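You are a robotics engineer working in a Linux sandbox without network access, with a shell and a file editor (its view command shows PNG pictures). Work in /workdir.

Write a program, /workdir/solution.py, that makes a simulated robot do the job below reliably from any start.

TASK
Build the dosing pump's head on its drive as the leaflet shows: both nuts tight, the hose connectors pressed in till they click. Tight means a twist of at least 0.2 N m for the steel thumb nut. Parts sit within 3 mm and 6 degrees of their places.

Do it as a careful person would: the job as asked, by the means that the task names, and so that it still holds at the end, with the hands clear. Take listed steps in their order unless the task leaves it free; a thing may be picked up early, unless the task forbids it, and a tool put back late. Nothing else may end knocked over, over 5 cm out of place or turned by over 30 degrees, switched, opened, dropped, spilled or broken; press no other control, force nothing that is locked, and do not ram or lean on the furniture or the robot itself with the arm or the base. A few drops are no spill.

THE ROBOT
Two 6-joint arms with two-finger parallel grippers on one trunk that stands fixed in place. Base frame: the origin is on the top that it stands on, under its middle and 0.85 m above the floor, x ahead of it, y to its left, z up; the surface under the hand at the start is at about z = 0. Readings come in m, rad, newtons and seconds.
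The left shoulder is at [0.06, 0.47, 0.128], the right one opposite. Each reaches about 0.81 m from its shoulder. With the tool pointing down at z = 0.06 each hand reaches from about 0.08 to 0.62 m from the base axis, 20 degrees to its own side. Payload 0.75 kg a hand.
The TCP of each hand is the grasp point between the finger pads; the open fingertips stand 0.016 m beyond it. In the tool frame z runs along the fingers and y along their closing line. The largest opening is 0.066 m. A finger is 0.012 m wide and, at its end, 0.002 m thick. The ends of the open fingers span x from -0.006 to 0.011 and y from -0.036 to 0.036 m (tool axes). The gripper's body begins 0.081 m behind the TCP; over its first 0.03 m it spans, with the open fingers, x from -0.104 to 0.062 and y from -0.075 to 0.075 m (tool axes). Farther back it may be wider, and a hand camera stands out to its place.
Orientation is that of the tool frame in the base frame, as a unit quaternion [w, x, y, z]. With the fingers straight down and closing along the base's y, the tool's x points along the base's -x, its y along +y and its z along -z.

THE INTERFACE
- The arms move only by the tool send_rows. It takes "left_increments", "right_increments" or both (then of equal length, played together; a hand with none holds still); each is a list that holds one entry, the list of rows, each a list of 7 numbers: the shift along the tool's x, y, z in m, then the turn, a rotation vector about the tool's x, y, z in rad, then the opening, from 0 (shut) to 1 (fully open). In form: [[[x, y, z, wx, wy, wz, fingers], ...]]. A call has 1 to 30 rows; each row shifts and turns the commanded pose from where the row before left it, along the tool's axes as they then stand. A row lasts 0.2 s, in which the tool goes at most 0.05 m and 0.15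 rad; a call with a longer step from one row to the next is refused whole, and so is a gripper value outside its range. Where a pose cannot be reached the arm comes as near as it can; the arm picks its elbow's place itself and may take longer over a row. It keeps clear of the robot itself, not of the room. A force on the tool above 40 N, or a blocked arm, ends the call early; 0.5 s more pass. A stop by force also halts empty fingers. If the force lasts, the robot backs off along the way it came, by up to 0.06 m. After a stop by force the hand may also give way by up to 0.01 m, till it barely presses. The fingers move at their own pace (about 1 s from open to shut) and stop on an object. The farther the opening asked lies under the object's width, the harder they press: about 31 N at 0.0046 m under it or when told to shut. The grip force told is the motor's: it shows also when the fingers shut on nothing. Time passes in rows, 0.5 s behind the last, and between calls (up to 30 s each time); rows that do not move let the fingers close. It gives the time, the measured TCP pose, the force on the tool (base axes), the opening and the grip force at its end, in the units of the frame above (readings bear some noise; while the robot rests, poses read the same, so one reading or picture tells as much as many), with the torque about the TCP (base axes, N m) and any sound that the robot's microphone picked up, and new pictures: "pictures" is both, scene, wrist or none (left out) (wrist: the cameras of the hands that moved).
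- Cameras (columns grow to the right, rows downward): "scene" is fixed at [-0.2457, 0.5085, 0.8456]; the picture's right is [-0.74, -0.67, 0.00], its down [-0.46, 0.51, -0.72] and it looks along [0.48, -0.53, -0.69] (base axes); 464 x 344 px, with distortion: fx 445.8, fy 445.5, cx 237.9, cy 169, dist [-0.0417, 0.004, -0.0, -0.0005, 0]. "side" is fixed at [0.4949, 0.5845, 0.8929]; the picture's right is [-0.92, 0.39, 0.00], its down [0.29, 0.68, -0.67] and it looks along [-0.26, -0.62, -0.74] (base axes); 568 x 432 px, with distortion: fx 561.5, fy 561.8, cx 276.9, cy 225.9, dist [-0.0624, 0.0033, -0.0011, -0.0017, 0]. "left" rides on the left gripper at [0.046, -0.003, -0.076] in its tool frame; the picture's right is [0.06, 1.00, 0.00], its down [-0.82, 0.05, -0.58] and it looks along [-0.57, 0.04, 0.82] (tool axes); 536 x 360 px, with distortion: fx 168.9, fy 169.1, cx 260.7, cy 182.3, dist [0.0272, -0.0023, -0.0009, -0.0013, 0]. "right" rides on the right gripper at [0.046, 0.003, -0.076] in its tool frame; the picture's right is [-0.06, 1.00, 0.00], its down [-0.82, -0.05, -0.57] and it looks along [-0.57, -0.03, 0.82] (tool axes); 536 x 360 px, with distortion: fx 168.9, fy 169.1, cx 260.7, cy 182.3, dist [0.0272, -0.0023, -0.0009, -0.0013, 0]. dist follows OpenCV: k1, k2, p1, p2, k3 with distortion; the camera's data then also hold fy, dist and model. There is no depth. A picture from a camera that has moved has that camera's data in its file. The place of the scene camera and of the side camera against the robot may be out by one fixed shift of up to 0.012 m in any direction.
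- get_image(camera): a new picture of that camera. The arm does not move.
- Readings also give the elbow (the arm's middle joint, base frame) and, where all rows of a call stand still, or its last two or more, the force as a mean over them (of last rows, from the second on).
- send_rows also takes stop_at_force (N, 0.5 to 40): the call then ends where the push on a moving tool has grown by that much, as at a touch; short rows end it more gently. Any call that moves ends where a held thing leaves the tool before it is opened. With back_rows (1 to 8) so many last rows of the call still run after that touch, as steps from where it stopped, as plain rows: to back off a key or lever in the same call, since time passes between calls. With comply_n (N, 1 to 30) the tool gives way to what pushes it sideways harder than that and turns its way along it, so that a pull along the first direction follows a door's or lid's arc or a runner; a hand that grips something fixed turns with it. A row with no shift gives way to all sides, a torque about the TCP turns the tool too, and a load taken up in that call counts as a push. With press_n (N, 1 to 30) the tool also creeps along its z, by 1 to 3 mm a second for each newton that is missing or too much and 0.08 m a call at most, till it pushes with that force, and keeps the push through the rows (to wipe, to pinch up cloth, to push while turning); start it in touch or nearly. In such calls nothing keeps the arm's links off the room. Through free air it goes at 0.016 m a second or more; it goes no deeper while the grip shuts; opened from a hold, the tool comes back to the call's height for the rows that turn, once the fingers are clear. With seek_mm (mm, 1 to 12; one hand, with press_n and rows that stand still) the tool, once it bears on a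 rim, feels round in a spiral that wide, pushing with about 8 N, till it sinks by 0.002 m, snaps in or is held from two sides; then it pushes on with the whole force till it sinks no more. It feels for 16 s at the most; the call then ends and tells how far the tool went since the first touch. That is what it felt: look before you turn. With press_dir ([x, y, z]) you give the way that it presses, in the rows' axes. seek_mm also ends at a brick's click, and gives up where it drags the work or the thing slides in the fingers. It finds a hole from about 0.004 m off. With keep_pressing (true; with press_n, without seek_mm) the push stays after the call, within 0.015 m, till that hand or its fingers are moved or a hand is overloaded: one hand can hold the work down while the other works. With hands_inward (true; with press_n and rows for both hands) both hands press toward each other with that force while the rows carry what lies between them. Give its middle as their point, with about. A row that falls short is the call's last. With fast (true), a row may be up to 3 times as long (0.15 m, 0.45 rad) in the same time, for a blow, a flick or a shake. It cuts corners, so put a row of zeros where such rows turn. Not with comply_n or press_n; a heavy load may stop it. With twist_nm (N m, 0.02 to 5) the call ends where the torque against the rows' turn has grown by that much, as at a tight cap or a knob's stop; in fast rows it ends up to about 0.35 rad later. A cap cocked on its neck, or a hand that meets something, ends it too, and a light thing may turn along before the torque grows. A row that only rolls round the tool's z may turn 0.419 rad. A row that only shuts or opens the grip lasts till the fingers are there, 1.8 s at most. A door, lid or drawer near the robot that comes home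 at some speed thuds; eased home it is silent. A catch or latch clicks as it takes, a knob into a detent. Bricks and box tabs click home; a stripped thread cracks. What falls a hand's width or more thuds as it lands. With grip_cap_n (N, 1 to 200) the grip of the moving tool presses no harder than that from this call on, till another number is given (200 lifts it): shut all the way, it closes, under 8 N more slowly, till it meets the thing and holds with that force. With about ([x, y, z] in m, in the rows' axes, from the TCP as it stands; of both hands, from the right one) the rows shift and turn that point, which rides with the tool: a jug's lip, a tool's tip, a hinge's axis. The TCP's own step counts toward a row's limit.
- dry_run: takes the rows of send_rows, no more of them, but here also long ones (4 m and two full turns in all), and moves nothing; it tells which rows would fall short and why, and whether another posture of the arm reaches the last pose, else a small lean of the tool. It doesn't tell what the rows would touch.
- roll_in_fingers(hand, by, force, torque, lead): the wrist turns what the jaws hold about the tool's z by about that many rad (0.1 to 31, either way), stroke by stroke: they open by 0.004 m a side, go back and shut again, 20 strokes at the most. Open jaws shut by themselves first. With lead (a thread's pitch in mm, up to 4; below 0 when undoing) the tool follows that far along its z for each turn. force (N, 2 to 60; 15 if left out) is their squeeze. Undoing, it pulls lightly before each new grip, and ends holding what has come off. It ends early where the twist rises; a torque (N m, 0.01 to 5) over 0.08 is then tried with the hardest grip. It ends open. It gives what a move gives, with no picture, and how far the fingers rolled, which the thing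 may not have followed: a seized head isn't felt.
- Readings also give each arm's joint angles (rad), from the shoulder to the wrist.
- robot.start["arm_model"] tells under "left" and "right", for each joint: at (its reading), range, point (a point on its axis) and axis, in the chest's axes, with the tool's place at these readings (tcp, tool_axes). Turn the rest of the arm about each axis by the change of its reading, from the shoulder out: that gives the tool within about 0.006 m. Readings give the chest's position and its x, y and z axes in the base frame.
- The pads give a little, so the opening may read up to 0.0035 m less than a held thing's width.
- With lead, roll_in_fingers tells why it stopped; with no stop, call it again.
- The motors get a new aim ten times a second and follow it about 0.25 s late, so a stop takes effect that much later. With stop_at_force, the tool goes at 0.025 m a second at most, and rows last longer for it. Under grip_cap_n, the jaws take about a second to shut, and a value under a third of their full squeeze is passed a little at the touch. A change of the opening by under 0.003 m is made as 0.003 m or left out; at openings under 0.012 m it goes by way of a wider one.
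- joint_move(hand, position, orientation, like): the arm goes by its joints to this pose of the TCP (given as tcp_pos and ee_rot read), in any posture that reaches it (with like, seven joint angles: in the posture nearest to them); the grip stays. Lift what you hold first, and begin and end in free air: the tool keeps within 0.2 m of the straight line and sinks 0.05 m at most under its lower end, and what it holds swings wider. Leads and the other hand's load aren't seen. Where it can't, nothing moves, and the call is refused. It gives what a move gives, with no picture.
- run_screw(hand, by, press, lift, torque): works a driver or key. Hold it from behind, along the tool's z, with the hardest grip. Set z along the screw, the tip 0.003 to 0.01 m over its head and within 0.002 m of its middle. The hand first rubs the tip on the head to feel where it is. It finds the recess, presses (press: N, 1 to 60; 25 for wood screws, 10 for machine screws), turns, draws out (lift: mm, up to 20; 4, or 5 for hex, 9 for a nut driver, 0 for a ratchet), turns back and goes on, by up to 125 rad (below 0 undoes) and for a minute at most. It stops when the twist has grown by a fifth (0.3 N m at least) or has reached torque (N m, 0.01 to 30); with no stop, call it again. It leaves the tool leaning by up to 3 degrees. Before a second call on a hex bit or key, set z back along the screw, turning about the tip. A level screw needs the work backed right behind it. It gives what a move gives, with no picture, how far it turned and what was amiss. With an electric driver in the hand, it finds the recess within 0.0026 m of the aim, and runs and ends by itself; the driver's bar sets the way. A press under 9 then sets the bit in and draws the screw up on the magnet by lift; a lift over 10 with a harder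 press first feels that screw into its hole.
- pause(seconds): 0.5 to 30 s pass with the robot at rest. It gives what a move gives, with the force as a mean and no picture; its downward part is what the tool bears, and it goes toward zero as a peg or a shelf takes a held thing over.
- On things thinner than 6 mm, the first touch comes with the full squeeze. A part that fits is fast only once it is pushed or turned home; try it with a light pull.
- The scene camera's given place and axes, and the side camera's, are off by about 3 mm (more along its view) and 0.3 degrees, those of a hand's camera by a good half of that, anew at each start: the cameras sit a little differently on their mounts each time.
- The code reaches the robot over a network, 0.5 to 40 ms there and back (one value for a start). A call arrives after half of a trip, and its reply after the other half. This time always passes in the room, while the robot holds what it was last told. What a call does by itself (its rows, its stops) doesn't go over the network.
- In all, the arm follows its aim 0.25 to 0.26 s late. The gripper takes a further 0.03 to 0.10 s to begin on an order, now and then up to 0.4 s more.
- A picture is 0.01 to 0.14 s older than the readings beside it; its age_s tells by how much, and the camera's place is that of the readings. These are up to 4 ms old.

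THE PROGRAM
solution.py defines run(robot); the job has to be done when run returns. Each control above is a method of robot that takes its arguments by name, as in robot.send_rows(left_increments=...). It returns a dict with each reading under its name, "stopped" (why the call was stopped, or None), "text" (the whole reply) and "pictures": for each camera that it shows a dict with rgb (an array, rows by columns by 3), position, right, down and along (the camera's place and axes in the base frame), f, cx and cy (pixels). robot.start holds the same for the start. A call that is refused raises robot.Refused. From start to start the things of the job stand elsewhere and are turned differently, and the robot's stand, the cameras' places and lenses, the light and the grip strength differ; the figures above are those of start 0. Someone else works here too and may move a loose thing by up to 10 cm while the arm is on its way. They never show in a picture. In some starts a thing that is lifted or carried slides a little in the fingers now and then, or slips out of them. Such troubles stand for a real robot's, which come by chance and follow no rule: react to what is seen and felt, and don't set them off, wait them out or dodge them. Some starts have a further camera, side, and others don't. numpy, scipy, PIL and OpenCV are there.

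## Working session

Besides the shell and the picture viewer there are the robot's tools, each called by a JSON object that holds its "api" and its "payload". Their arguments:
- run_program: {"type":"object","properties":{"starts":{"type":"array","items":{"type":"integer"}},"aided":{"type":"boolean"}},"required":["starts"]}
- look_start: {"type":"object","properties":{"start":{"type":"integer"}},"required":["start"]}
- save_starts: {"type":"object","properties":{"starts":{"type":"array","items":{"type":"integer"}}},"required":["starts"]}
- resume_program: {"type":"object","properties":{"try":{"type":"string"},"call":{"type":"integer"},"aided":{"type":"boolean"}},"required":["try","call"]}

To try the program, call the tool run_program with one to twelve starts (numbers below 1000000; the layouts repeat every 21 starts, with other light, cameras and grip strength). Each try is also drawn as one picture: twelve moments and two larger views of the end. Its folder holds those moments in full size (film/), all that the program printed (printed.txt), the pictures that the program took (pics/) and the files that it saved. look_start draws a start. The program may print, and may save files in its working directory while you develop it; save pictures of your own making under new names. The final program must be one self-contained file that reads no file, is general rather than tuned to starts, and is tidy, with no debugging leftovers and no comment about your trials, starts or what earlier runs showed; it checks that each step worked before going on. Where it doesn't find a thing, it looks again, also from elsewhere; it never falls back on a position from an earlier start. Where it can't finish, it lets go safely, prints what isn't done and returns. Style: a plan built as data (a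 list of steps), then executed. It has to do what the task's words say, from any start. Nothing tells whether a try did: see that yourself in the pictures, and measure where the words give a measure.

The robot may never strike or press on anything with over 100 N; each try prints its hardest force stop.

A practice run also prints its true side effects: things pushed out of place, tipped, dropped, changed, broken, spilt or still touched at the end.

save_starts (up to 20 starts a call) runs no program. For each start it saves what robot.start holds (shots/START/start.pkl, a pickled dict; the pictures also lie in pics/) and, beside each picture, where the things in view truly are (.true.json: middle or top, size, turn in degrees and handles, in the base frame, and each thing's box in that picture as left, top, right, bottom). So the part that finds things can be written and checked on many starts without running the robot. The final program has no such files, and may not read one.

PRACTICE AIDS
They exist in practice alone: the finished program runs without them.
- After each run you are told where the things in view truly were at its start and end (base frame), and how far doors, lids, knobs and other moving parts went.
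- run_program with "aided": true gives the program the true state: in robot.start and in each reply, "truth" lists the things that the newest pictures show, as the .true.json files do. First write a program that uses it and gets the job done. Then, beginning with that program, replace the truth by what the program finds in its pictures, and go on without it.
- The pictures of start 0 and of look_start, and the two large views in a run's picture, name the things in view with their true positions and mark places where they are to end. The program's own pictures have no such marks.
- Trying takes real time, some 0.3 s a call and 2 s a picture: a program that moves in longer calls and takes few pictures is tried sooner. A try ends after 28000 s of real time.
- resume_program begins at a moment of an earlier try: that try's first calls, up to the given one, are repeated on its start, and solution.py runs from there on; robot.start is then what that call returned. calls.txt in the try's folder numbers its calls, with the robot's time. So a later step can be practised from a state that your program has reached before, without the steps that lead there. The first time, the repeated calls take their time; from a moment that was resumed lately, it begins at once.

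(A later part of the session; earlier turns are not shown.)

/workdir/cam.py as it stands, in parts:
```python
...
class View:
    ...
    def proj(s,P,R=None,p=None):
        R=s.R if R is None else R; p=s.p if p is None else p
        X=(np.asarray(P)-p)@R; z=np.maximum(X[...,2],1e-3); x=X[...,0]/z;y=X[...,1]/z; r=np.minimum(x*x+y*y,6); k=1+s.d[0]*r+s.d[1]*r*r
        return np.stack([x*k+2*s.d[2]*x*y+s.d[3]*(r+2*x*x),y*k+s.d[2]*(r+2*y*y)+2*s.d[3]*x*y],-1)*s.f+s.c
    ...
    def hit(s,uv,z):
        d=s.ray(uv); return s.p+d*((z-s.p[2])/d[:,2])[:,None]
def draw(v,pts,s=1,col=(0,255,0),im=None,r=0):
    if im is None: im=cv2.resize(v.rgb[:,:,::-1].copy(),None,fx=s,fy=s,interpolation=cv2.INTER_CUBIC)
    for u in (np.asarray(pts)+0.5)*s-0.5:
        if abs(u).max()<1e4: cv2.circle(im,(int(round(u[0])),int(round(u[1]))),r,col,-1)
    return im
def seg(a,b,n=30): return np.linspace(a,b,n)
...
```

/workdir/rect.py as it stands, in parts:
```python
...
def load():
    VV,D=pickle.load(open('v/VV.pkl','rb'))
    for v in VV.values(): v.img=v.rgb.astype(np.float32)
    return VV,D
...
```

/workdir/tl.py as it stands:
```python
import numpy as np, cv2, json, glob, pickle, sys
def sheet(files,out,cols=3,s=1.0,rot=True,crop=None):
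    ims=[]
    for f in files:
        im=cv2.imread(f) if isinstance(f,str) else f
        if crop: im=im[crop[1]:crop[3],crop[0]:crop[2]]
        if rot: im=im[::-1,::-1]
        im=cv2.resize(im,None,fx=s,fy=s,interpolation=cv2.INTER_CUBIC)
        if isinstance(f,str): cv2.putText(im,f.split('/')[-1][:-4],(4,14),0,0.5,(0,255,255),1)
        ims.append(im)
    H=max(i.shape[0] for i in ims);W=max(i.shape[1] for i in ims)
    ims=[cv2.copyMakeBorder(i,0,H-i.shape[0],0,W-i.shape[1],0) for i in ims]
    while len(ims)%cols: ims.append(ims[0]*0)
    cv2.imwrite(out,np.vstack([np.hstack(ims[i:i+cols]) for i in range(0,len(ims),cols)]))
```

```bash
cd /workdir; cat kin.py cam.py src/lib0.py
```

```text
import numpy as np, pickle
from scipy.spatial.transform import Rotation as Rot
from scipy.optimize import least_squares
np.set_printoptions(precision=4,suppress=True,linewidth=200)
def q2R(q): return Rot.from_quat([q[1],q[2],q[3],q[0]]).as_matrix()
def rv2R(v):
    v=np.asarray(v,float);t=np.linalg.norm(v)
    if t<1e-12: return np.eye(3)
    k=v/t;K=np.array([[0,-k[2],k[1]],[k[2],0,-k[0]],[-k[1],k[0],0]])
    return np.eye(3)+np.sin(t)*K+(1-np.cos(t))*K@K
def R2rv(R): return Rot.from_matrix(R).as_rotvec()
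J=[0,1,3,4,5,6]
class Kin:
    def __init__(s,start,h):
        m=start['arm_model'][h]; c=np.array(start['chest position'])
        s.at=np.array(m['at'])[J]; s.pt=np.array(m['point'])[J]+c; s.ax=np.array(m['axis'])[J]; s.ax/=np.linalg.norm(s.ax,axis=1)[:,None]
        s.p0=np.array(m['tcp'])+c; u,_,v=np.linalg.svd(np.array(m['tool_axes']).T); s.R0=u@v
    def fk(s,q,full=False):
        R=np.eye(3);t=np.zeros(3);A=[];P=[]
        for i in range(6):
            A.append(R@s.ax[i]);P.append(R@s.pt[i]+t)
            Ri=rv2R(s.ax[i]*(q[i]-s.at[i])); t=t+R@(s.pt[i]-Ri@s.pt[i]); R=R@Ri
        p=R@s.p0+t
        if full: return p,R@s.R0,np.array(A),np.array(P)
        return p,R@s.R0
    def jac(s,q):
        p,R,A,P=s.fk(q,True); return np.vstack([np.cross(A,p-P).T,A.T])
    def ik(s,p,R,q):
        q=q.copy()
        for i in range(20):
            p1,R1=s.fk(q); e=np.r_[p-p1,R2rv(R@R1.T)]
            q+=np.linalg.solve(s.jac(q),e)
            if np.abs(e).max()<1e-8:break
        return q
from kin import *
from tl import *
class View:
    def __init__(s,pic):
        s.rgb=pic['rgb']; s.img=s.rgb.astype(np.float32); s.f=np.array([pic['f'],pic['fy']]); s.c=np.array([pic['cx'],pic['cy']]); s.d=np.array(pic['dist'])
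        u,_,v=np.linalg.svd(np.array([pic['right'],pic['down'],pic['along']]).T); s.R0=u@v; s.p0=np.array(pic['position']); s.R=s.R0.copy(); s.p=s.p0.copy()
    def proj(s,P,R=None,p=None):
        R=s.R if R is None else R; p=s.p if p is None else p
        X=(np.asarray(P)-p)@R; z=np.maximum(X[...,2],1e-3); x=X[...,0]/z;y=X[...,1]/z; r=np.minimum(x*x+y*y,6); k=1+s.d[0]*r+s.d[1]*r*r
        return np.stack([x*k+2*s.d[2]*x*y+s.d[3]*(r+2*x*x),y*k+s.d[2]*(r+2*y*y)+2*s.d[3]*x*y],-1)*s.f+s.c
    def ray(s,uv):
        uv=np.asarray(uv,float).reshape(-1,1,2)
        K=np.array([[s.f[0],0,s.c[0]],[0,s.f[1],s.c[1]],[0,0,1]])
        x=cv2.undistortPoints(uv,K,s.d).reshape(-1,2); d=np.c_[x,np.ones(len(x))]@s.R.T
        return d/np.linalg.norm(d,axis=1)[:,None]
    def hit(s,uv,z):
        d=s.ray(uv); return s.p+d*((z-s.p[2])/d[:,2])[:,None]
def draw(v,pts,s=1,col=(0,255,0),im=None,r=0):
    if im is None: im=cv2.resize(v.rgb[:,:,::-1].copy(),None,fx=s,fy=s,interpolation=cv2.INTER_CUBIC)
    for u in (np.asarray(pts)+0.5)*s-0.5:
        if abs(u).max()<1e4: cv2.circle(im,(int(round(u[0])),int(round(u[1]))),r,col,-1)
    return im
def seg(a,b,n=30): return np.linspace(a,b,n)
def rect(c,hx,hy,z,n=40):
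    C=[(c[0]+sx*hx,c[1]+sy*hy,z) for sx,sy in[(-1,-1),(1,-1),(1,1),(-1,1)]]
    return np.vstack([seg(C[i],C[(i+1)%4],n) for i in range(4)])
def views(run):
    L=pickle.load(open(glob.glob(f'runs/{run}*/log.pkl')[0],'rb'))
    V={}
    for i,l in enumerate(L):
        if l['h'] in l['r'].get('pictures',{}):
            v=View(l['r']['pictures'][l['h']]); v.l=l; v.h=l['h']; V[i]=v
    return L,V
import numpy as np, pickle, time
from scipy.spatial.transform import Rotation as Rot
np.set_printoptions(precision=4,suppress=True,linewidth=200)
def q2R(q): return Rot.from_quat([q[1],q[2],q[3],q[0]]).as_matrix()
def R2q(R):
    q=Rot.from_matrix(R).as_quat(); return [q[3],q[0],q[1],q[2]]
def rv2R(v): return Rot.from_rotvec(v).as_matrix()
def R2rv(R): return Rot.from_matrix(R).as_rotvec()
DOWN=np.diag([-1.,1,-1])
def Rz(a): return Rot.from_euler('z',a,degrees=True).as_matrix()
def Ry(a): return Rot.from_euler('y',a,degrees=True).as_matrix()
def Rx(a): return Rot.from_euler('x',a,degrees=True).as_matrix()
def ori(yaw,pitch=0,roll=0):
    "camera looks toward yaw; pitch>0: fingers point forward"
    return Rz(yaw)@Ry(-pitch)@Rx(roll)@DOWN
LOG=[]
class Arm:
    def __init__(s,robot,h):
        s.robot=robot;s.h=h;s.last=robot.start;s.g=min(1,robot.start[h+'_opening']/0.066);s.sync()
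    def sync(s): s.cp,s.cR=s.p.copy(),s.R.copy()
    @property
    def p(s): return np.array(s.last[s.h+'_tcp_pos'])
    @property
    def R(s): return q2R(s.last[s.h+'_ee_rot'])
    def rows(s,p,R,step,rstep,g):
        rv=R2rv(s.cR.T@R)
        n=int(max(1,np.ceil(np.linalg.norm(p-s.cp)/step),np.ceil(np.linalg.norm(rv)/rstep)))
        rows=[];Rk=s.cR
        for i in range(n):
            rows.append([*(Rk.T@(p-s.cp)/n),*(rv/n),g]); Rk=Rk@rv2R(rv/n)
        return rows
    def send(s,rows,pic='none',tag='',**kw):
        s.last=s.robot.send_rows(**{s.h+'_increments':[[list(map(float,r)) for r in rows]]},pictures=pic,**kw)
        for r in rows:
            s.cp=s.cp+s.cR@np.array(r[:3]); s.cR=s.cR@rv2R(r[3:6])
        s.note(tag,pic)
    def note(s,tag='',pic='none'):
        if pic!='none' and s.h not in s.last['pictures']:
            s.last['pictures'][s.h]=s.robot.get_image(camera=s.h)['pictures'][s.h]
        extra=[l for l in s.last['text'].split('\n') if not l.startswith(('left_','right_','chest','clock','right joints','left joints','pictures'))]
        if s.last['stopped'] or 'out of reach' in s.last['text']: s.sync()
        e=R2rv(s.R@s.cR.T)
        print(len(LOG),tag,'p',np.round(s.p*1000,1),'err',np.round((s.p-s.cp)*1000,1),np.round(np.degrees(e),2),'F',s.last.get(s.h+'_mean force',s.last[s.h+'_force']),'op',s.last[s.h+'_opening'],s.last[s.h+'_grasp_force'],*extra)
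        LOG.append(dict(h=s.h,tag=tag,cp=s.cp.copy(),cR=s.cR.copy(),r=s.last))
    def go(s,p,R=None,pic='none',g=None,step=0.03,rstep=0.12,rest=2,tag='',**kw):
        if g is not None: s.g=g
        R=s.cR if R is None else R
        rows=s.rows(np.array(p,float),R,step,rstep,s.g)+[[0,0,0,0,0,0,s.g]]*rest
        while len(rows)>30:
            s.send(rows[:26],**kw); rows=rows[26:]
        s.send(rows,pic,tag,**kw)
    def rel(s,d,**kw): s.go(s.cp+np.array(d),**kw)
def run(robot):
    try: main(robot)
    finally: pickle.dump(LOG,open('log.pkl','wb'))
```

```bash
cd /workdir; cat edge.py armcal.py rect.py tl.py
```

```text
"""offline edge fitting with free dimensions"""
from cam import *
from scipy.ndimage import gaussian_filter1d
def pose(p=(0,0,0),R=np.eye(3)):
    T=np.eye(4);T[:3,:3]=R;T[:3,3]=p;return T
def rz(a): return rv2R([0,0,a])
def inv(T): return pose(-T[:3,:3].T@T[:3,3],T[:3,:3].T)
def app(T,P): return P@T[:3,:3].T+T[:3,3]
def nudge(T,x): return pose(T[:3,3]+x[:3],rv2R(x[3:])@T[:3,:3])
CUE=dict(bright=(1/3,1/3,1/3),dark=(-1/3,-1/3,-1/3),red=(1,-.5,-.5),green=(-.5,1,-.5),blue=(-.5,-.5,1),notred=(-.8,0,0),notblue=(0,0,-.8),yellow=(.5,.5,-1),any=(0,0,0),line=(1/3,1/3,1/3))
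NAMES=list(CUE); W=np.array([CUE[k] for k in NAMES],np.float32)
Z=np.array([0,0,1.])
def ci(c): return -1 if c is None else NAMES.index(c)
class Shape:
    def __init__(s): s.E=[];s.B=[];s.S=[]
    def add(s,P,T,n1,n2,sil,cre):
        n=len(P); b=lambda v:np.broadcast_to(v,(n,3))
        s.E.append(np.c_[P,b(T),b(n1),b(n2),np.full(n,ci(sil)),np.full(n,ci(cre))])
    def line(s,a,b,n1,n2,sil,cre,n):
        a,b=np.array(a,float),np.array(b,float); t=(np.arange(n)[:,None]+.5)/n
        s.add(a+t*(b-a),(b-a)/np.linalg.norm(b-a),n1,n2,sil,cre)
    def circle(s,c,r,up,sil,cre,n,flat=False,span=(0,2*np.pi)):
        a=span[0]+(np.arange(n)+.5)/n*(span[1]-span[0]); o=np.c_[np.cos(a),np.sin(a),0*a]
        s.add(np.array(c)+r*o,np.cross(Z,o),up*Z,o*(1e-3 if flat else 1)+(up*Z if flat else 0),sil,cre)
    def poly(s,C,z,up,sil,cre,n,flat=False,trim=0.):
        for i in range(len(C)):
            a,b=np.r_[C[i],z],np.r_[C[(i+1)%len(C)],z]; t=(b-a)/np.linalg.norm(b-a); o=np.cross(t,Z)
            s.line(a+t*trim,b-t*trim,up*Z,o*(1e-3 if flat else 1)+(up*Z if flat else 0),sil,cre,n[i%len(n)])
    def barrel(s,c,z0,r0,z1,r1,cue,n): s.B.append((c,z0,r0,z1,r1,cue,n))
    def cyl(s,c,r,z0,z1): s.S.append(('c',c[0],c[1],r,z0,z1))
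    def box(s,lo,hi): s.S.append(('b',np.array(lo),np.array(hi)))
    def samples(s,eye):
        "P,T,out,cue"
        out=[]
        if s.E:
            E=np.vstack(s.E);P,T,n1,n2=E[:,:3],E[:,3:6],E[:,6:9],E[:,9:12]
            d=eye-P;d/=np.linalg.norm(d,axis=1)[:,None]; a=(n1*d).sum(1);b=(n2*d).sum(1)
            flat=(n1*n2).sum(1)>.9
            o=np.where(flat[:,None],(n2-n1)*1e3,np.where(((a>0)&(b>0))[:,None],n2,n1+n2))
            cue=np.where((a>0)&(b>0),E[:,13],np.where((a>0)|(b>0),E[:,12],-1))
            cue[(np.abs(a)<.12)|(~flat&(np.abs(b)<.1))]=-1
            out.append(np.c_[P,T,o,cue])
        for c,z0,r0,z1,r1,cue,n in s.B:
            t=(np.arange(n)+.5)/n; z=z0+t*(z1-z0); r=r0+t*(r1-r0); e=eye[:2]-c; D=np.hypot(*e); k=(r1-r0)/(z1-z0)
            cs=(r+k*(eye[2]-z))/D
            for sg in(1,-1):
                a=np.arctan2(e[1],e[0])+sg*np.arccos(np.clip(cs,-1,1)); o=np.c_[np.cos(a),np.sin(a),0*a]
                out.append(np.c_[np.c_[c[0]+0*z,c[1]+0*z,z]+r[:,None]*o,Z+k*o,o,np.where(abs(cs)<.9,ci(cue),-1)])
        A=np.vstack(out); return A[:,:3],A[:,3:6],A[:,6:9],A[:,9].astype(int)
    def hides(s,P,eye,m=-0.0006):
        d=eye-P; hit=np.zeros(len(P),bool); d=np.where(abs(d)<1e-9,1e-9,d)
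        for S in s.S:
            if S[0]=='b':
                a=(S[1]-m-P)/d;b=(S[2]+m-P)/d; t0=np.minimum(a,b).max(1);t1=np.maximum(a,b).min(1)
            else:
                _,cx,cy,r,z0,z1=S; o=P[:,:2]-[cx,cy]; A=(d[:,:2]**2).sum(1);B=(o*d[:,:2]).sum(1);C=(o*o).sum(1)-(r+m)**2
                q=np.sqrt(np.maximum(B*B-A*C,0)); a=(z0-m-P[:,2])/d[:,2];b=(z1+m-P[:,2])/d[:,2]
                t0=np.maximum((-B-q)/A,np.minimum(a,b));t1=np.minimum((-B+q)/A,np.maximum(a,b))
            hit|=np.minimum(t1,1)>np.maximum(t0,0)+1e-6
        return hit
FING=[[(-4,33.6,18),(5,33.6,19),(-4,37,18),(5,37,19),(9,40,-41),(12,60,-35),(-21,42,-55),(-21,64,-50),(-8,45,-5),(10,46,-5)],[(9,40,-38),(12,62,-35),(22,42,-50),(22,66,-50),(19,41,-42),(19,66,-42),(22,42,-58),(22,66,-58),(-22,42,-58),(-22,42,-52),(-18,42,-72),(16,42,-72),(16,66,-72)]]
def fmask(v):
    r=v.l['r'];op=r[v.h+'_opening']; R=q2R(r[v.h+'_ee_rot']).T@v.R0; p=np.array([0.046,0.003 if v.h=='right' else -0.003,-0.076])
    m=np.zeros(v.rgb.shape[:2],np.uint8)
    for F in FING:
        F=np.array(F)/1000-[0,(0.066-op)/2,0]
        for sg in(1,-1): cv2.fillConvexPoly(m,cv2.convexHull(np.round(v.proj(F*[1,sg,1],R,p)).astype(np.int32)),1)
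    return cv2.dilate(m,np.ones((11,11),np.uint8))
def probe(v,uv,nrm,cue,reach):
    t=np.arange(-reach-2,reach+2.01,.5); tan=nrm[:,::-1]*[1,-1]; pr=0
    for k in(-1,0,1):
        g=(uv[:,None]+k*tan[:,None]+t[None,:,None]*nrm[:,None]).astype(np.float32)
        pr=pr+cv2.remap(v.img,g[...,0],g[...,1],cv2.INTER_CUBIC,borderMode=cv2.BORDER_REPLICATE)/3
    g=-gaussian_filter1d(pr,1.2,axis=1,order=1,mode='nearest')*2
    r=(g*W[cue][:,None]).sum(2)
    k=cue==NAMES.index('any'); r[k]=np.sqrt((g[k]**2).mean(2))
    k=cue==NAMES.index('line'); r[k]=-gaussian_filter1d(pr[k].mean(2),2.,axis=1,order=2,mode='nearest')*8
    c=r[:,4:-4];l=r[:,3:-5];h=r[:,5:-3]; t=t[4:-4]
    sc=np.where((c>l)&(c>=h),np.maximum(c,0)**.5,0)*np.exp(-.5*(t/(.7*reach))**2)
    j=sc.argmax(1);i=np.arange(len(j)); c,l,h=c[i,j],l[i,j],h[i,j]
    return t[j]+.25*np.clip((h-l)/np.maximum(2*c-l-h,1e-6),-1,1),np.where(sc[i,j]>0,c,0)
def measure(v,shape,T,others,reach):
    eye=app(inv(T),v.p); P,Tn,O,cue=shape.samples(eye); Pw=app(T,P)
    uv=v.proj(Pw); ok=(cue>=0)&((Pw-v.p)@v.R[:,2]>.02)&(uv>4).all(1)&(uv<[531,355]).all(1)
    if not hasattr(v,'mask'): v.mask=fmask(v)
    ok[ok]=v.mask[uv[ok,1].astype(int),uv[ok,0].astype(int)]==0
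    ok[ok]=~shape.hides(P[ok],eye)
    for s,To in others:
        I=inv(To); ok[ok]=~s.hides(app(I,Pw[ok]),app(I,v.p),0.0015)
    idx=np.flatnonzero(ok)
    if len(idx)<3: return None
    uv=uv[idx]; t=v.proj(app(T,P[idx]+1e-4*Tn[idx]))-uv; n=t[:,::-1]*[1,-1]; n/=np.linalg.norm(n,axis=1)[:,None]
    n*=np.sign(((v.proj(app(T,P[idx]+1e-4*O[idx]))-uv)*n).sum(1))[:,None]
    d,g=probe(v,uv,n,cue[idx],reach)
    return dict(idx=idx,uv=uv+d[:,None]*n,n=n,w=np.clip((g-2)/8,0,1),cue=cue[idx],eye=eye,g=g)
def bundle(V,build,D,free,reaches,vprior=(0.008,0.06),dprior=0.01,verbose=True,movecam=True):
    """build(D)-> dict name:(shape,T,[fit?]); free = list of keys of D"""
    ids=list(V);G=len(free);D0=dict(D)
    for reach in reaches:
        S=build(D); M={}
        for i in ids:
            for k,(s,T) in S.items():
                if not(s.E or s.B) or k in getattr(V[i],'skip',()): continue
                m=measure(V[i],s,T,[o for kk,o in S.items() if kk!=k and kk not in getattr(V[i],'skip',())],reach)
                if m: M[i,k]=m
        for it in range(3):
            S=build(D); Sd=[build({**D,f:D[f]+1e-5}) for f in free]
            H=np.zeros((G+6*len(ids),)*2);b=np.zeros(len(H)); stat={}
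            for (i,k),m in M.items():
                v=V[i]; pts=lambda S:app(S[k][1],S[k][0].samples(m['eye'])[0][m['idx']])
                P=pts(S); res=lambda uv:((uv-m['uv'])*m['n']).sum(1); r=res(v.proj(P))
                Jg=[(res(v.proj(pts(s)))-r)/1e-5 if (k in OWN.get(f,(k,))) else 0*r for s,f in zip(Sd,free)]
                Jv=[(res(v.proj(P,rv2R(e[3:])@v.R,v.p+e[:3]))-r)/1e-5*movecam for e in np.eye(6)*1e-5]
                Jm=np.array(Jg+Jv).T; c=max(.35,reach*.25/(1+it*.5)); w=m['w']/(1+(r/c)**2)**2/c**2/4
                ix=np.r_[np.arange(G),G+6*ids.index(i)+np.arange(6)].astype(int)
                H[np.ix_(ix,ix)]+=Jm.T@(w[:,None]*Jm); b[ix]-=Jm.T@(w*r); m['r']=r
                stat.setdefault(k,[]).append(r[m['w']>.3])
            for j,f in enumerate(free):
                sg=dprior*(20 if 'yaw' in f or 'tilt' in f else 1); H[j,j]+=1/sg**2; b[j]-=(D[f]-D0[f])/sg**2
            for j,i in enumerate(ids):
                v=V[i]; p1,R1=getattr(v,'prior',(v.p0,v.R0)); e=np.r_[v.p-p1,R2rv(v.R@R1.T)]; w=1/np.repeat(vprior,3)**2; ix=G+6*j+np.arange(6)
                H[ix,ix]+=w;b[ix]-=w*e
            x=np.linalg.solve(H,b)
            for j,f in enumerate(free): D[f]+=x[j]
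            for j,i in enumerate(ids):
                v=V[i];e=x[G+6*j:G+6*j+6]; v.p=v.p+e[:3]; v.R=rv2R(e[3:])@v.R
    C=np.linalg.inv(H)
    for j,i in enumerate(ids): V[i].cov=C[G+6*j:G+6*j+6,G+6*j:G+6*j+6]
    if verbose:
        print({k:(len(np.concatenate(r)),round(float(np.median(abs(np.concatenate(r)))),2)) for k,r in stat.items() if len(np.concatenate(r))})
        print(', '.join('%s %.2f(%.2f)'%((f,np.degrees(D[f]),np.degrees(C[j,j]**.5)) if 'yaw' in f or 'tilt' in f else (f,D[f]*1000,1000*C[j,j]**.5)) for j,f in enumerate(free)))
    return M
OWN={}
def show(V,M,i,s=1,crop=None):
    v=V[i]; im=draw(v,[],s)
    for (j,k),m in M.items():
        if j==i:
            pr=m['uv']+m['r'][:,None]*m['n']; good=(abs(m['r'])<.6)&(m['w']>.2)
            draw(v,pr[good],s,(0,255,0),im,int(s>2));draw(v,pr[~good],s,(0,0,255),im,int(s>2))
    im=im[::-1,::-1].copy()
    if crop: im=im[int(crop[1]*s):int(crop[3]*s),int(crop[0]*s):int(crop[2]*s)].copy()
    cv2.putText(im,str(i),(4,14),0,0.5,(0,255,255),1); return im
def rectc(hx,hy,c=(0,0)): return [(c[0]-hx,c[1]-hy),(c[0]+hx,c[1]-hy),(c[0]+hx,c[1]+hy),(c[0]-hx,c[1]+hy)]
from edge import *
def prep(V,st):
    K={h:Kin(st,h) for h in ['left','right']}
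    for v in V.values(): v.q=np.array(v.l['r'][v.h+'_joint angles'])[J]; v.k=K[v.h]
def model(v,x):
    p,R,A,P=v.k.fk(v.q,True); c=p-0.12*R[:,2]
    g=(A*np.cross(c-P,-Z)).sum(1)
    p1,R1=v.k.fk(v.q+x[:6]+g*np.array([0,x[12],x[13],x[14],x[14],0]))
    return pose(p1,R1)@inv(pose(p,R))@pose(v.p0,v.R0)@pose(x[6:9],rv2R(x[9:12]))
def fitarm(V,h,grav=0.02,maxsd=0.0015,verbose=True):
    vs=[v for v in V.values() if v.h==h and np.trace(v.cov[:3,:3])**.5<maxsd]
    Ws=[np.linalg.cholesky(np.linalg.inv(v.cov+np.diag([.0002]*3+[.0007]*3)**2)).T for v in vs]
    err=lambda v,T:np.r_[v.p-T[:3,3],R2rv(v.R@T[:3,:3].T)]
    sg=np.r_[[.04]*6,[.002]*3,[.004]*3,[grav]*3]
    def res(x,rob=True):
        E=np.array([W@err(v,model(v,x)) for v,W in zip(vs,Ws)]); n=np.linalg.norm(E,axis=1)
        return np.r_[(E*(np.sqrt(9*np.log1p(n*n/9))/n)[:,None]).ravel(),x/sg]
    x=least_squares(res,np.zeros(15),x_scale=sg).x
    E=np.array([err(v,model(v,x)) for v in vs])
    if verbose: print(h,len(vs),'x',np.round(x*1000,1),'med abs err',np.round(np.median(abs(E),0)*1000,2))
    for v in V.values():
        if v.h==h: T=model(v,x); v.prior=(T[:3,3],T[:3,:3])
    return x
def reset(V):
    for v in V.values(): v.p,v.R=v.prior[0].copy(),v.prior[1].copy()
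from edge import *
def load():
    VV,D=pickle.load(open('v/VV.pkl','rb'))
    for v in VV.values(): v.img=v.rgb.astype(np.float32)
    return VV,D
def rectify(v,o,ex,ey,ra,rb,px=0.25,grid=10,gamma=.7):
    a,b=np.meshgrid(np.arange(*ra,px)/1000,np.arange(rb[1],rb[0],-px)/1000)
    uv=v.proj(np.array(o)+a[...,None]*np.array(ex)+b[...,None]*np.array(ey)).astype(np.float32)
    im=cv2.remap(v.rgb[:,:,::-1].copy(),uv[...,0],uv[...,1],cv2.INTER_CUBIC); im=(255*(im/255.)**gamma).astype(np.uint8); g=im.copy()
    for t in range(-200,200,grid):
        x=int((t-ra[0])/px); cv2.line(g,(x,0),(x,3000),(0,255,255),1); y=int((rb[1]-t)/px); cv2.line(g,(0,y),(3000,y),(0,255,255),1)
    im=cv2.addWeighted(im,.75,g,.25,0)
    for t in range(-200,200,grid*2):
        cv2.putText(im,str(t),(int((t-ra[0])/px)+2,12),0,0.4,(0,0,255),1); cv2.putText(im,str(t),(2,int((rb[1]-t)/px)-2),0,0.4,(0,0,255),1)
    return im
import numpy as np, cv2, json, glob, pickle, sys
def sheet(files,out,cols=3,s=1.0,rot=True,crop=None):
    ims=[]
    for f in files:
        im=cv2.imread(f) if isinstance(f,str) else f
        if crop: im=im[crop[1]:crop[3],crop[0]:crop[2]]
        if rot: im=im[::-1,::-1]
        im=cv2.resize(im,None,fx=s,fy=s,interpolation=cv2.INTER_CUBIC)
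        if isinstance(f,str): cv2.putText(im,f.split('/')[-1][:-4],(4,14),0,0.5,(0,255,255),1)
        ims.append(im)
    H=max(i.shape[0] for i in ims);W=max(i.shape[1] for i in ims)
    ims=[cv2.copyMakeBorder(i,0,H-i.shape[0],0,W-i.shape[1],0) for i in ims]
    while len(ims)%cols: ims.append(ims[0]*0)
    cv2.imwrite(out,np.vstack([np.hstack(ims[i:i+cols]) for i in range(0,len(ims),cols)]))
```

```bash
cd /workdir; cat ba3.py; cat src/e2.py; ls runs runs/* | head -60; ls shots/0 shots/0/pics; ls v
```

```text
from armcal import *
from rect import *
import edge
VV,D0=load()
G={'drive':dict(top=.0695,hx=.0693,hy=.0744,dh=.07),'board':dict(lx=.12,ly=.305,bx=-.015,by=0),
'stud':dict(sx=.005,sy=.049,sr=.0027),'shaft':dict(shx=.005,shy=0,shw=.005,colr=.011,colz=.071),
'disc':dict(discx=.3905,discy=-.3395,discyaw=np.radians(145),discR=.028,disch=.009,discp=.02,discr=.0033,discs=.0055),
'rotor':dict(rotx=.369,roty=-.229,rotyaw=np.radians(-45),rotR=.028,roth=.007,rotp=.02,rotr=.0025,rots=.0054),
'nut':dict(nutx=.2815,nuty=-.2735,nutR=.0125,nuth=.016,nutr=.003),'nut2':dict(nut2x=.199,nut2y=.012,nutR=.0125,nuth=.016,nutr=.003),
'cass':dict(cx=.363,cy=.113,cyaw=0,ch=.039,chy=.049,chr=.0031,cpx=-.052,cpy=.046,cpR=.0092,cpr=.0037,cu=.033,cw=.062,cb=.05,cf=-.066,tz=.02,tR=.034,tabx=.038,taby=.017,tabz=.059),
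'block':dict(blx=.228,bly=-.335,blhx=.011,blhy=.034,blz=.02,blp=.02,blr=.0037),
'conn':dict(conx=.265,cony=-.463,conyaw=np.radians(175),conR=.007,conp=.0033,conz1=-.008,conz2=.005,conb=.0025),
'conn2':dict(con2x=.274,con2y=-.198,con2yaw=np.radians(-74),conR=.007,conp=.0033,conz1=-.008,conz2=.005,conb=.0025)}
for k,(x,y) in enumerate([(.301,.029),(.385,.016),(.487,-.305),(.488,-.27)]): G['r%d'%k]={'r%dx'%k:x,'r%dy'%k:y,'rR':.008,'rh':.017,'rr':.0032}
D={}
for k,g in G.items():
    D.update(g)
    for f in g: edge.OWN.setdefault(f,[]).append(k)
QU=[np.array(a) for a in[(1,0),(0,1),(-1,0),(0,-1)]]
def build(D):
    S={}; T=pose((0.323,-0.087,0))
    s=Shape(); s.poly(rectc(D['hx'],D['hy']),D['top'],1,'bright',None,[24],trim=0.008); s.box((-.069,-.074,.008),(.069,.074,.0685)); S['drive']=(s,T)
    s=Shape(); s.poly(rectc(D['lx'],D['ly'],(D['bx'],D['by'])),0.008,1,None,'line',[40,100],flat=True,trim=.006); S['board']=(s,T)
    s=Shape()
    for sg in(1,-1): s.barrel(np.array([D['sx'],sg*D['sy']]),.073,D['sr'],.11,D['sr'],'dark',12)
    S['stud']=(s,T)
    s=Shape(); c=np.array([D['shx'],D['shy']]); w=D['shw']; C=rectc(w,w,c); ns=[(0,-1,0),(1,0,0),(0,1,0),(-1,0,0)]
    for i in range(4): s.line((*C[i],.078),(*C[i],.103),np.array(ns[i-1]),np.array(ns[i]),'any',None,8)
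    s.circle((*c,D['colz']),D['colr'],1,None,'any',24,flat=True); s.box((*(c-w),.07),(*(c+w),.107)); S['shaft']=(s,T)
    for k,p,col in(('disc','disc','red'),('rotor','rot','blue')):
        s=Shape(); R,h=D[p+'R'],D[p+'h']; s.circle((0,0,h),R,1,col,'bright',50); s.circle((0,0,0),R,-1,col,None,50); s.cyl((0,0),R,0,h)
        s.poly(rectc(D[p+'s'],D[p+'s']),h,1,None,'not'+col,[4],flat=True,trim=.0012)
        for u in QU:
            if k=='disc': s.circle((*(u*D['discp']),h),D['discr'],1,None,'notred',10,flat=True)
            else: s.barrel(u*D['rotp'],h+.004,D['rotr'],.028,D['rotr'],'any',8); s.cyl(u*D['rotp'],D['rotr'],h,.033)
        S[k]=(s,pose((D[p+'x'],D[p+'y'],.008),rz(D[p+'yaw'])))
    for k in('nut','nut2'):
        s=Shape(); s.circle((0,0,D['nuth']),D['nutr'],1,None,'dark',12,flat=True); s.circle((0,0,D['nuth']),D['nutR'],1,'any','bright',37); s.cyl((0,0),.0125,0,.0155); S[k]=(s,pose((D[k+'x'],D[k+'y'],.008)))
    for k in range(4):
        s=Shape(); s.circle((0,0,D['rh']),D['rr'],1,None,'dark',12,flat=True); s.circle((0,0,D['rh']),D['rR'],1,'bright',None,24); s.circle((0,0,0),D['rR'],-1,'bright',None,24); s.barrel(np.zeros(2),.002,D['rR'],.015,D['rR'],'bright',5); s.cyl((0,0),D['rR'],0,D['rh'])
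        S['r%d'%k]=(s,pose((D['r%dx'%k],D['r%dy'%k],.008*(k<2))))
    s=Shape(); h=D['ch']; u=D['cu']
    for sg in(1,-1):
        s.circle((0,sg*D['chy'],h),D['chr'],1,None,'dark',12,flat=True); s.circle((D['cpx'],sg*D['cpy'],h),D['cpR'],1,None,'bright',24,flat=True); s.circle((D['cpx'],sg*D['cpy'],h),D['cpr'],1,None,'dark',12,flat=True)
        s.line((-.06,sg*u,h),(0,sg*u,h),Z,np.array([0,-sg,0]),'any','bright',15); s.line((-.06,sg*D['cw'],h),(.044,sg*D['cw'],h),Z,np.array([0,sg,0]),'any','bright',20)
        s.line((D['cf'],sg*.036,h),(D['cf'],sg*.057,h),Z,np.array([-1,0,0]),'any','bright',6); s.line((D['cb'],sg*.02,h),(D['cb'],sg*.056,h),Z,np.array([1,0,0]),'any','bright',8)
        s.box((-.066,min(sg*.033,sg*.062),0),(.05,max(sg*.033,sg*.062),.039))
    s.box((.033,-.04,0),(.05,.04,.039)); s.box((D['tabx'],-D['taby'],.039),(D['cb'],D['taby'],D['tabz']))
    s.poly([(D['tabx'],-D['taby']),(D['cb'],-D['taby']),(D['cb'],D['taby']),(D['tabx'],D['taby'])],D['tabz'],1,'any','bright',[3,8],trim=.002)
    S['cass']=(s,pose((D['cx'],D['cy'],.008),rz(D['cyaw'])))
    s=Shape(); s.poly(rectc(D['blhx'],D['blhy']),D['blz'],1,'bright',None,[5,16],trim=.004); s.box((-.01,-.03,.008),(.01,.03,.019))
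    for sg in(1,-1): s.circle((0,sg*D['blp'],D['blz']),D['blr'],1,None,'dark',12,flat=True)
    S['block']=(s,pose((D['blx'],D['bly'],0)))
    return S
VV={i:v for i,v in VV.items()}
v=VV['006',49]; print('block holes',v.hit([(535-130-(1143-944)/1.75,359-150-(822-736)/1.75),(535-130-(1240-944)/1.75,359-150-(820-736)/1.75)],.02))
h=v.hit([(535-130-(1143-944)/1.75,359-150-(822-736)/1.75),(535-130-(1240-944)/1.75,359-150-(820-736)/1.75)],.02); D['blx'],D['bly']=h.mean(0)[:2]; D['blp']=abs(h[0,1]-h[1,1])/2; D['blhy']=D['blp']+.012
free=[f for f in D if not f.startswith('con') and f not in('dh','tz','tR','lx','ly')]
for k in range(2):
    M=bundle(VV,build,D,free,[3,2] if k==0 else [2,1.5],vprior=(.0005,.002))
    for run in('005','006'):
        for h in('left','right'): fitarm({i:v for i,v in VV.items() if i[0]==run},h,verbose=k==1)
sheet([show(VV,M,('006',i),3,(170,150,370,330)) for i in [25,31,34,56,49,65]],'v/a.png',3,1,rot=False)
for v in VV.values(): del v.img
pickle.dump((VV,D),open('v/VV.pkl','wb'))
def main(robot):
    a=Arm(robot,'right'); b=Arm(robot,'left')
    a.go([0.30,-0.3,0.25],ori(0))
    a.go([0.30,-0.09,0.28],ori(0,40))
    for g in (1,0.75,0.5,0.25,0.0,1):
        a.rel([0,0,0],g=g,rest=7,pic='wrist',tag='open')
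    a.go([0.25,-0.06,0.25],ori(0))
    b.go([0.3,0.35,0.3],ori(-45))
    b.go([0.25,0.14,0.29],ori(-90,55),pic='wrist',tag='grip')
    for yaw in (45,90,180-45):
        a.go([0.25,-0.06,0.25],ori(yaw),tag='turn')
        b.rel([0,0,0],pic='wrist',tag='grip')
    a.go([0.25,-0.06,0.25],ori(90),g=0.3,rest=5,tag='turn')
    b.rel([0,0,0],pic='wrist',tag='grip')
    a.go([0.25,-0.06,0.25],ori(0),g=1,tag='turn')
    b.go([0.3,0.2,0.28],ori(-45))
    # close-ups
    def around(arm,c,z,views,tag):
        for yaw,pitch in views:
            arm.go([c[0],c[1],z],ori(yaw,pitch),pic='wrist',tag=tag)
        arm.rel([0,0,0.08])
    a.go([0.37,-0.25,0.22],ori(45))
    around(a,(0.369,-0.229),0.075,[(45,0),(90,0),(90,-15),(70,25),(20,0)],'rotor')
    around(a,(0.391,-0.339),0.045,[(20,0),(60,0),(90,-15),(60,30)],'disc')
    around(a,(0.487,-0.305),0.042,[(30,0),(30,30),(80,0)],'roller')
    around(a,(0.282,-0.273),0.05,[(30,0),(30,30),(80,0),(80,-15)],'nut')
    around(a,(0.274,-0.215),0.07,[(90,0),(60,20)],'conn')
    a.go([0.25,-0.35,0.18],ori(0))
    around(a,(0.265,-0.44),0.045,[(-10,0)],'conn')
    a.go([0.25,-0.35,0.18],ori(0))
    around(a,(0.21,-0.345),0.06,[(0,0),(60,0),(100,0)],'block')
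    a.go([0.323,-0.12,0.2],ori(45))
    around(a,(0.335,-0.087),0.152,[(0,0),(90,0),(45,30),(90,40),(0,40),(180-45,0)],'drive')
    a.go([0.25,-0.3,0.25],ori(0))
    b.go([0.355,0.113,0.2],ori(-45))
    around(b,(0.36,0.113),0.1,[(0,0),(0,30),(-45,30),(-90,0),(-90,30),(-135,0),(-170,0)],'cass')
    b.go([0.2,0.15,0.2],ori(-45))
    around(b,(0.177,0.149),0.075,[(-60,0),(-60,25),(0,0),(-120,0)],'cover')
runs:
003_start3
004_start0
005_start0
006_start21

runs/003_start3:
pics

runs/004_start0:
calls.txt
film
film.png
log.pkl
pics
printed.txt
solution.py

runs/005_start0:
calls.txt
film
film.png
log.pkl
pics
printed.txt
solution.py

runs/006_start21:
calls.txt
film
film.png
log.pkl
pics
printed.txt
solution.py
shots/0:
pics
start.pkl

shots/0/pics:
000_left.json
000_left.png
000_left.true.json
000_right.json
000_right.png
000_right.true.json
000_scene.json
000_scene.png
000_scene.true.json
000_side.json
000_side.png
000_side.true.json
VV.pkl
a.png
all0.png
all1.png
b.png
layouts.txt
p005.pkl
scene.png
side.png
```

View /workdir/start0/pics/000_side.png

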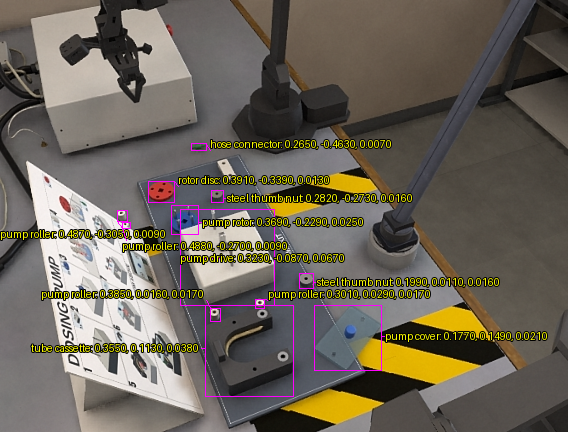

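View /workdir/start0/pics/000_scene.png

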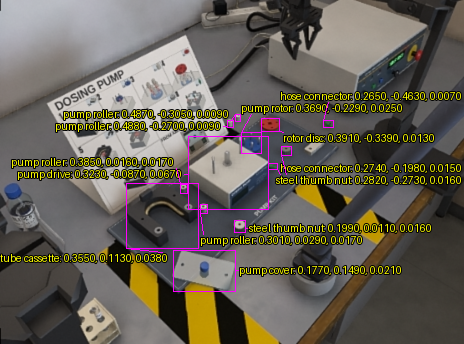

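```bash
cd /workdir; cat > t1.py <<'E'
from edge import *
from rect import rectify
ims=[]
for n in (0,2,5,7,12,16):
    st=pickle.load(open(f'shots/{n}/start.pkl','rb'))
    v=View(st['pictures']['right']); ims.append(v.rgb[::-1,::-1,::-1].copy())
sheet(ims,'v/a.png',3,1,rot=False)
st=pickle.load(open(f'shots/0/start.pkl','rb'))
print(st.keys()); print(st['arm_model']['right']['range']); print(st['arm_model']['right']['point'],st['arm_model']['right']['axis'],st['arm_model']['right']['at'])
print(open('shots/0/pics/000_side.true.json').read()[:1500])
print({k:v for k,v in st['pictures']['right'].items() if k!='rgb'})
E
python t1.py
```

```text
dict_keys(['stopped', 'text', 'clock', 'left_tcp_pos', 'left_ee_rot', 'left_force', 'left_wrist_torque', 'left_opening', 'left_grasp_force', 'left_joint angles', 'left_elbow', 'right_tcp_pos', 'right_ee_rot', 'right_force', 'right_wrist_torque', 'right_opening', 'right_grasp_force', 'right_joint angles', 'right_elbow', 'chest position', 'chest axes', 'pictures', 'arm_model'])
[[-3.05433, 3.05433], [-1.81514, 1.22173], [0.0, 0.0], [0.03491, 3.10669], [-3.05433, 3.05433], [-1.8326, 2.19911], [-3.05433, 3.05433]]
[[0.06, -0.47, -0.048], [0.06, -0.47, 0.0], [0.06, -0.47, 0.0], [0.0995, -0.4699, 0.3033], [0.2986, -0.4693, 0.2844], [0.3982, -0.469, 0.275], [0.3966, -0.4693, 0.1703]] [[0.0, 0.0, 1.0], [-0.0028, 1.0, 0.0], [0.0, 0.0, 0.0], [-0.0028, 1.0, 0.0], [0.9955, 0.0028, -0.0944], [-0.0031, 1.0, -0.0026], [-0.0151, -0.0027, -0.9999]] [0.00279, -0.06632, 0.0, 1.73172, -0.00262, 1.49138, 0.00105]
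{"time_s": 0.0, "things": [{"name": "pump drive", "centre": [0.323, -0.087, 0.067], "size": [0.15, 0.14, 0.118], "yaw": -90.0, "tilt": 0, "foot_top_z": [0.008, 0.126], "box": [180, 209, 274, 305]}, {"name": "pump rotor", "centre": [0.369, -0.229, 0.025], "size": [0.056, 0.056, 0.034], "yaw": -45.0, "tilt": 0, "foot_top_z": [0.008, 0.042], "box": [171, 205, 198, 234]}, {"name": "pump roller", "centre": [0.301, 0.029, 0.017], "size": [0.016, 0.016, 0.017], "yaw": -4.0, "tilt": 0, "foot_top_z": [0.008, 0.025], "box": [255, 299, 264, 308]}, {"name": "pump roller", "centre": [0.385, 0.016, 0.017], "size": [0.016, 0.016, 0.017], "yaw": -99.0, "tilt": 0, "foot_top_z": [0.008, 0.025], "box": [210, 308, 220, 321]}, {"name": "pump roller", "centre": [0.487, -0.305, 0.009], "size": [0.016, 0.016, 0.017], "yaw": 10.0, "tilt": 0, "foot_top_z": [0.0, 0.017], "box": [117, 210, 127, 221]}, {"name": "pump roller", "centre": [0.488, -0.27, 0.009], "size": [0.016, 0.016, 0.017], "yaw": -25.0, "tilt": 0, "foot_top_z": [0.0, 0.017], "box": [122, 222, 130, 228]}, {"name": "rotor disc", "centre": [0.391, -0.339, 0.013], "size": [0.056, 0.056, 0.009], "yaw": 145.0, "tilt": 0, "foot_top_z": [0.008, 0.017], "box": [148, 181, 174, 202]}, {"name": "tube cassette", "centre": [0.355, 0.113, 0.038], "size": [0.124, 0.116, 0.059], "yaw": -90.0, "tilt": 0, "foot_top_z": [0.008, 0.067], "box": [205, 305, 293, 396]}, {"name": "pump cover", "centre": [0.177, 0.149, 0.021], "size": [0.124, 0.068, 0.026], "yaw": 
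{'position': array([ 0.3511, -0.4669,  0.2797]), 'right': array([ 0.0587,  0.9983, -0.0041]), 'down': array([ 0.8245, -0.0463,  0.5639]), 'along': array([ 0.5628, -0.0365, -0.8258]), 'f': 168.9, 'cx': 260.7, 'cy': 182.3, 'fy': 169.1, 'dist': array([ 0.0272, -0.0023, -0.0009, -0.0013,  0.    ]), 'model': 'radial', 'age_s': 0.04}
```

View /workdir/v/a.png

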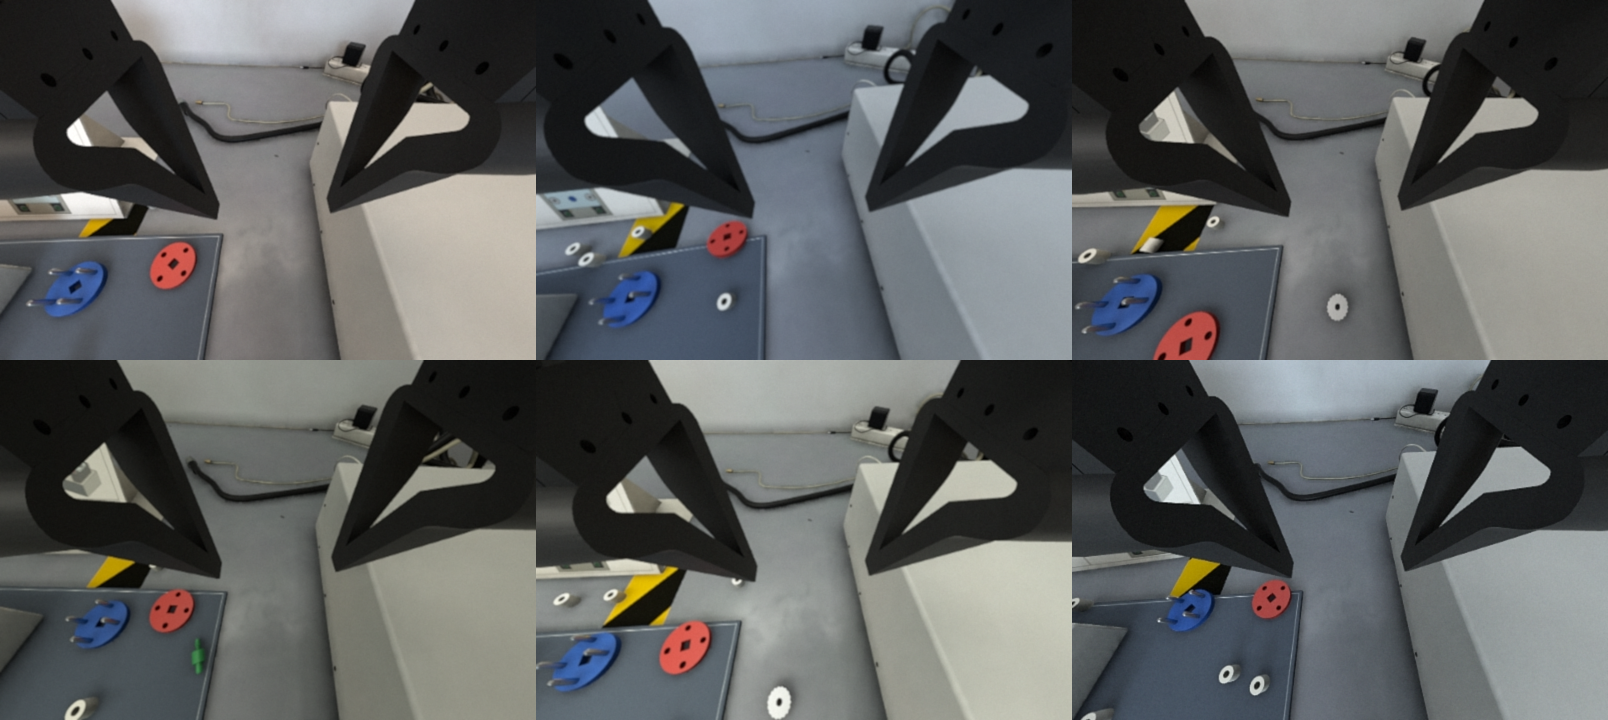

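```bash
cd /workdir; cat > t1.py <<'E'
from edge import *
st=pickle.load(open(f'shots/0/start.pkl','rb'))
v=View(st['pictures']['side']); w=View(st['pictures']['scene'])
print('box bottom',v.hit([(62,153),(182,135)],0.005))
for z in (.1,.11,.12,.13): print(z,v.hit([(43,124),(178,108),(47,15)],z).ravel(), w.hit([(322,85),(270,32),(440,38)],z).ravel())
print('pole foot',v.hit([(395,258),(370,250),(418,262)],0.0), v.hit([(397,215),(440,140),(530,10)],0.3))
print('base',v.hit([(270,145),(238,125),(305,130),(345,110),(330,122)],0.0))
print('leaflet',v.hit([(203,412),(82,430)],0.0), v.hit([(28,163),(72,405)],0.265))
def box(lo,hi):
    P=[]
    for a in (0,1):
        for b in (0,1):
            L=[lo,hi]
            P+= [seg((lo[0],L[a][1],L[b][2]),(hi[0],L[a][1],L[b][2]),60),seg((L[a][0],lo[1],L[b][2]),(L[a][0],hi[1],L[b][2]),60),seg((L[a][0],L[b][1],lo[2]),(L[a][0],L[b][1],hi[2]),30)]
    return np.vstack(P)
ims=[]
for n,c in ((0,'side'),(3,'scene'),(7,'scene'),(9,'scene'),(14,'scene'),(18,'scene')):
    st=pickle.load(open(f'shots/{n}/start.pkl','rb')); v=View(st['pictures'][c])
    P=np.vstack([box((.28,-.88,0),(.58,-.56,.12)),seg((0,0,0),(0,0,.6),80),seg((.06,-.47,0),(.06,-.47,.13),20)])
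    ims.append(draw(v,v.proj(P)))
sheet(ims,'v/a.png',3,1,rot=False)
E
python t1.py
```

```text
box bottom [[ 0.5757 -0.5801  0.005 ]
 [ 0.2855 -0.5318  0.005 ]]
0.1 [ 0.5935 -0.5781  0.1     0.2884 -0.5138  0.1     0.5205 -1.1159  0.1   ] [ 0.3332 -0.509   0.1     0.6655 -0.669   0.1     0.1946 -1.0459  0.1   ]
0.11 [ 0.5923 -0.5634  0.11    0.291  -0.5     0.11    0.5202 -1.0945  0.11  ] [ 0.3255 -0.4954  0.11    0.6533 -0.6532  0.11    0.1887 -1.025   0.11  ]
0.12 [ 0.591  -0.5488  0.12    0.2936 -0.4861  0.12    0.5199 -1.073   0.12  ] [ 0.3177 -0.4817  0.12    0.641  -0.6374  0.12    0.1828 -1.0042  0.12  ]
0.13 [ 0.5898 -0.5341  0.13    0.2963 -0.4723  0.13    0.5196 -1.0516  0.13  ] [ 0.3099 -0.4681  0.13    0.6288 -0.6216  0.13    0.1769 -0.9833  0.13  ]
pole foot [[-0.0059  0.014   0.    ]
 [ 0.0311 -0.0246  0.    ]
 [-0.044   0.0414  0.    ]] [[ 0.1183  0.1372  0.3   ]
 [-0.0377  0.0164  0.3   ]
 [-0.4954 -0.2963  0.3   ]]
base [[ 0.0948 -0.416   0.    ]
 [ 0.1403 -0.5216  0.    ]
 [-0.0098 -0.4366  0.    ]
 [-0.1432 -0.4731  0.    ]
 [-0.0833 -0.4419  0.    ]]
leaflet [[0.4568 0.1761 0.    ]
 [0.6498 0.1311 0.    ]] [[ 0.61   -0.2356  0.265 ]
 [ 0.6094  0.2305  0.265 ]]
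```

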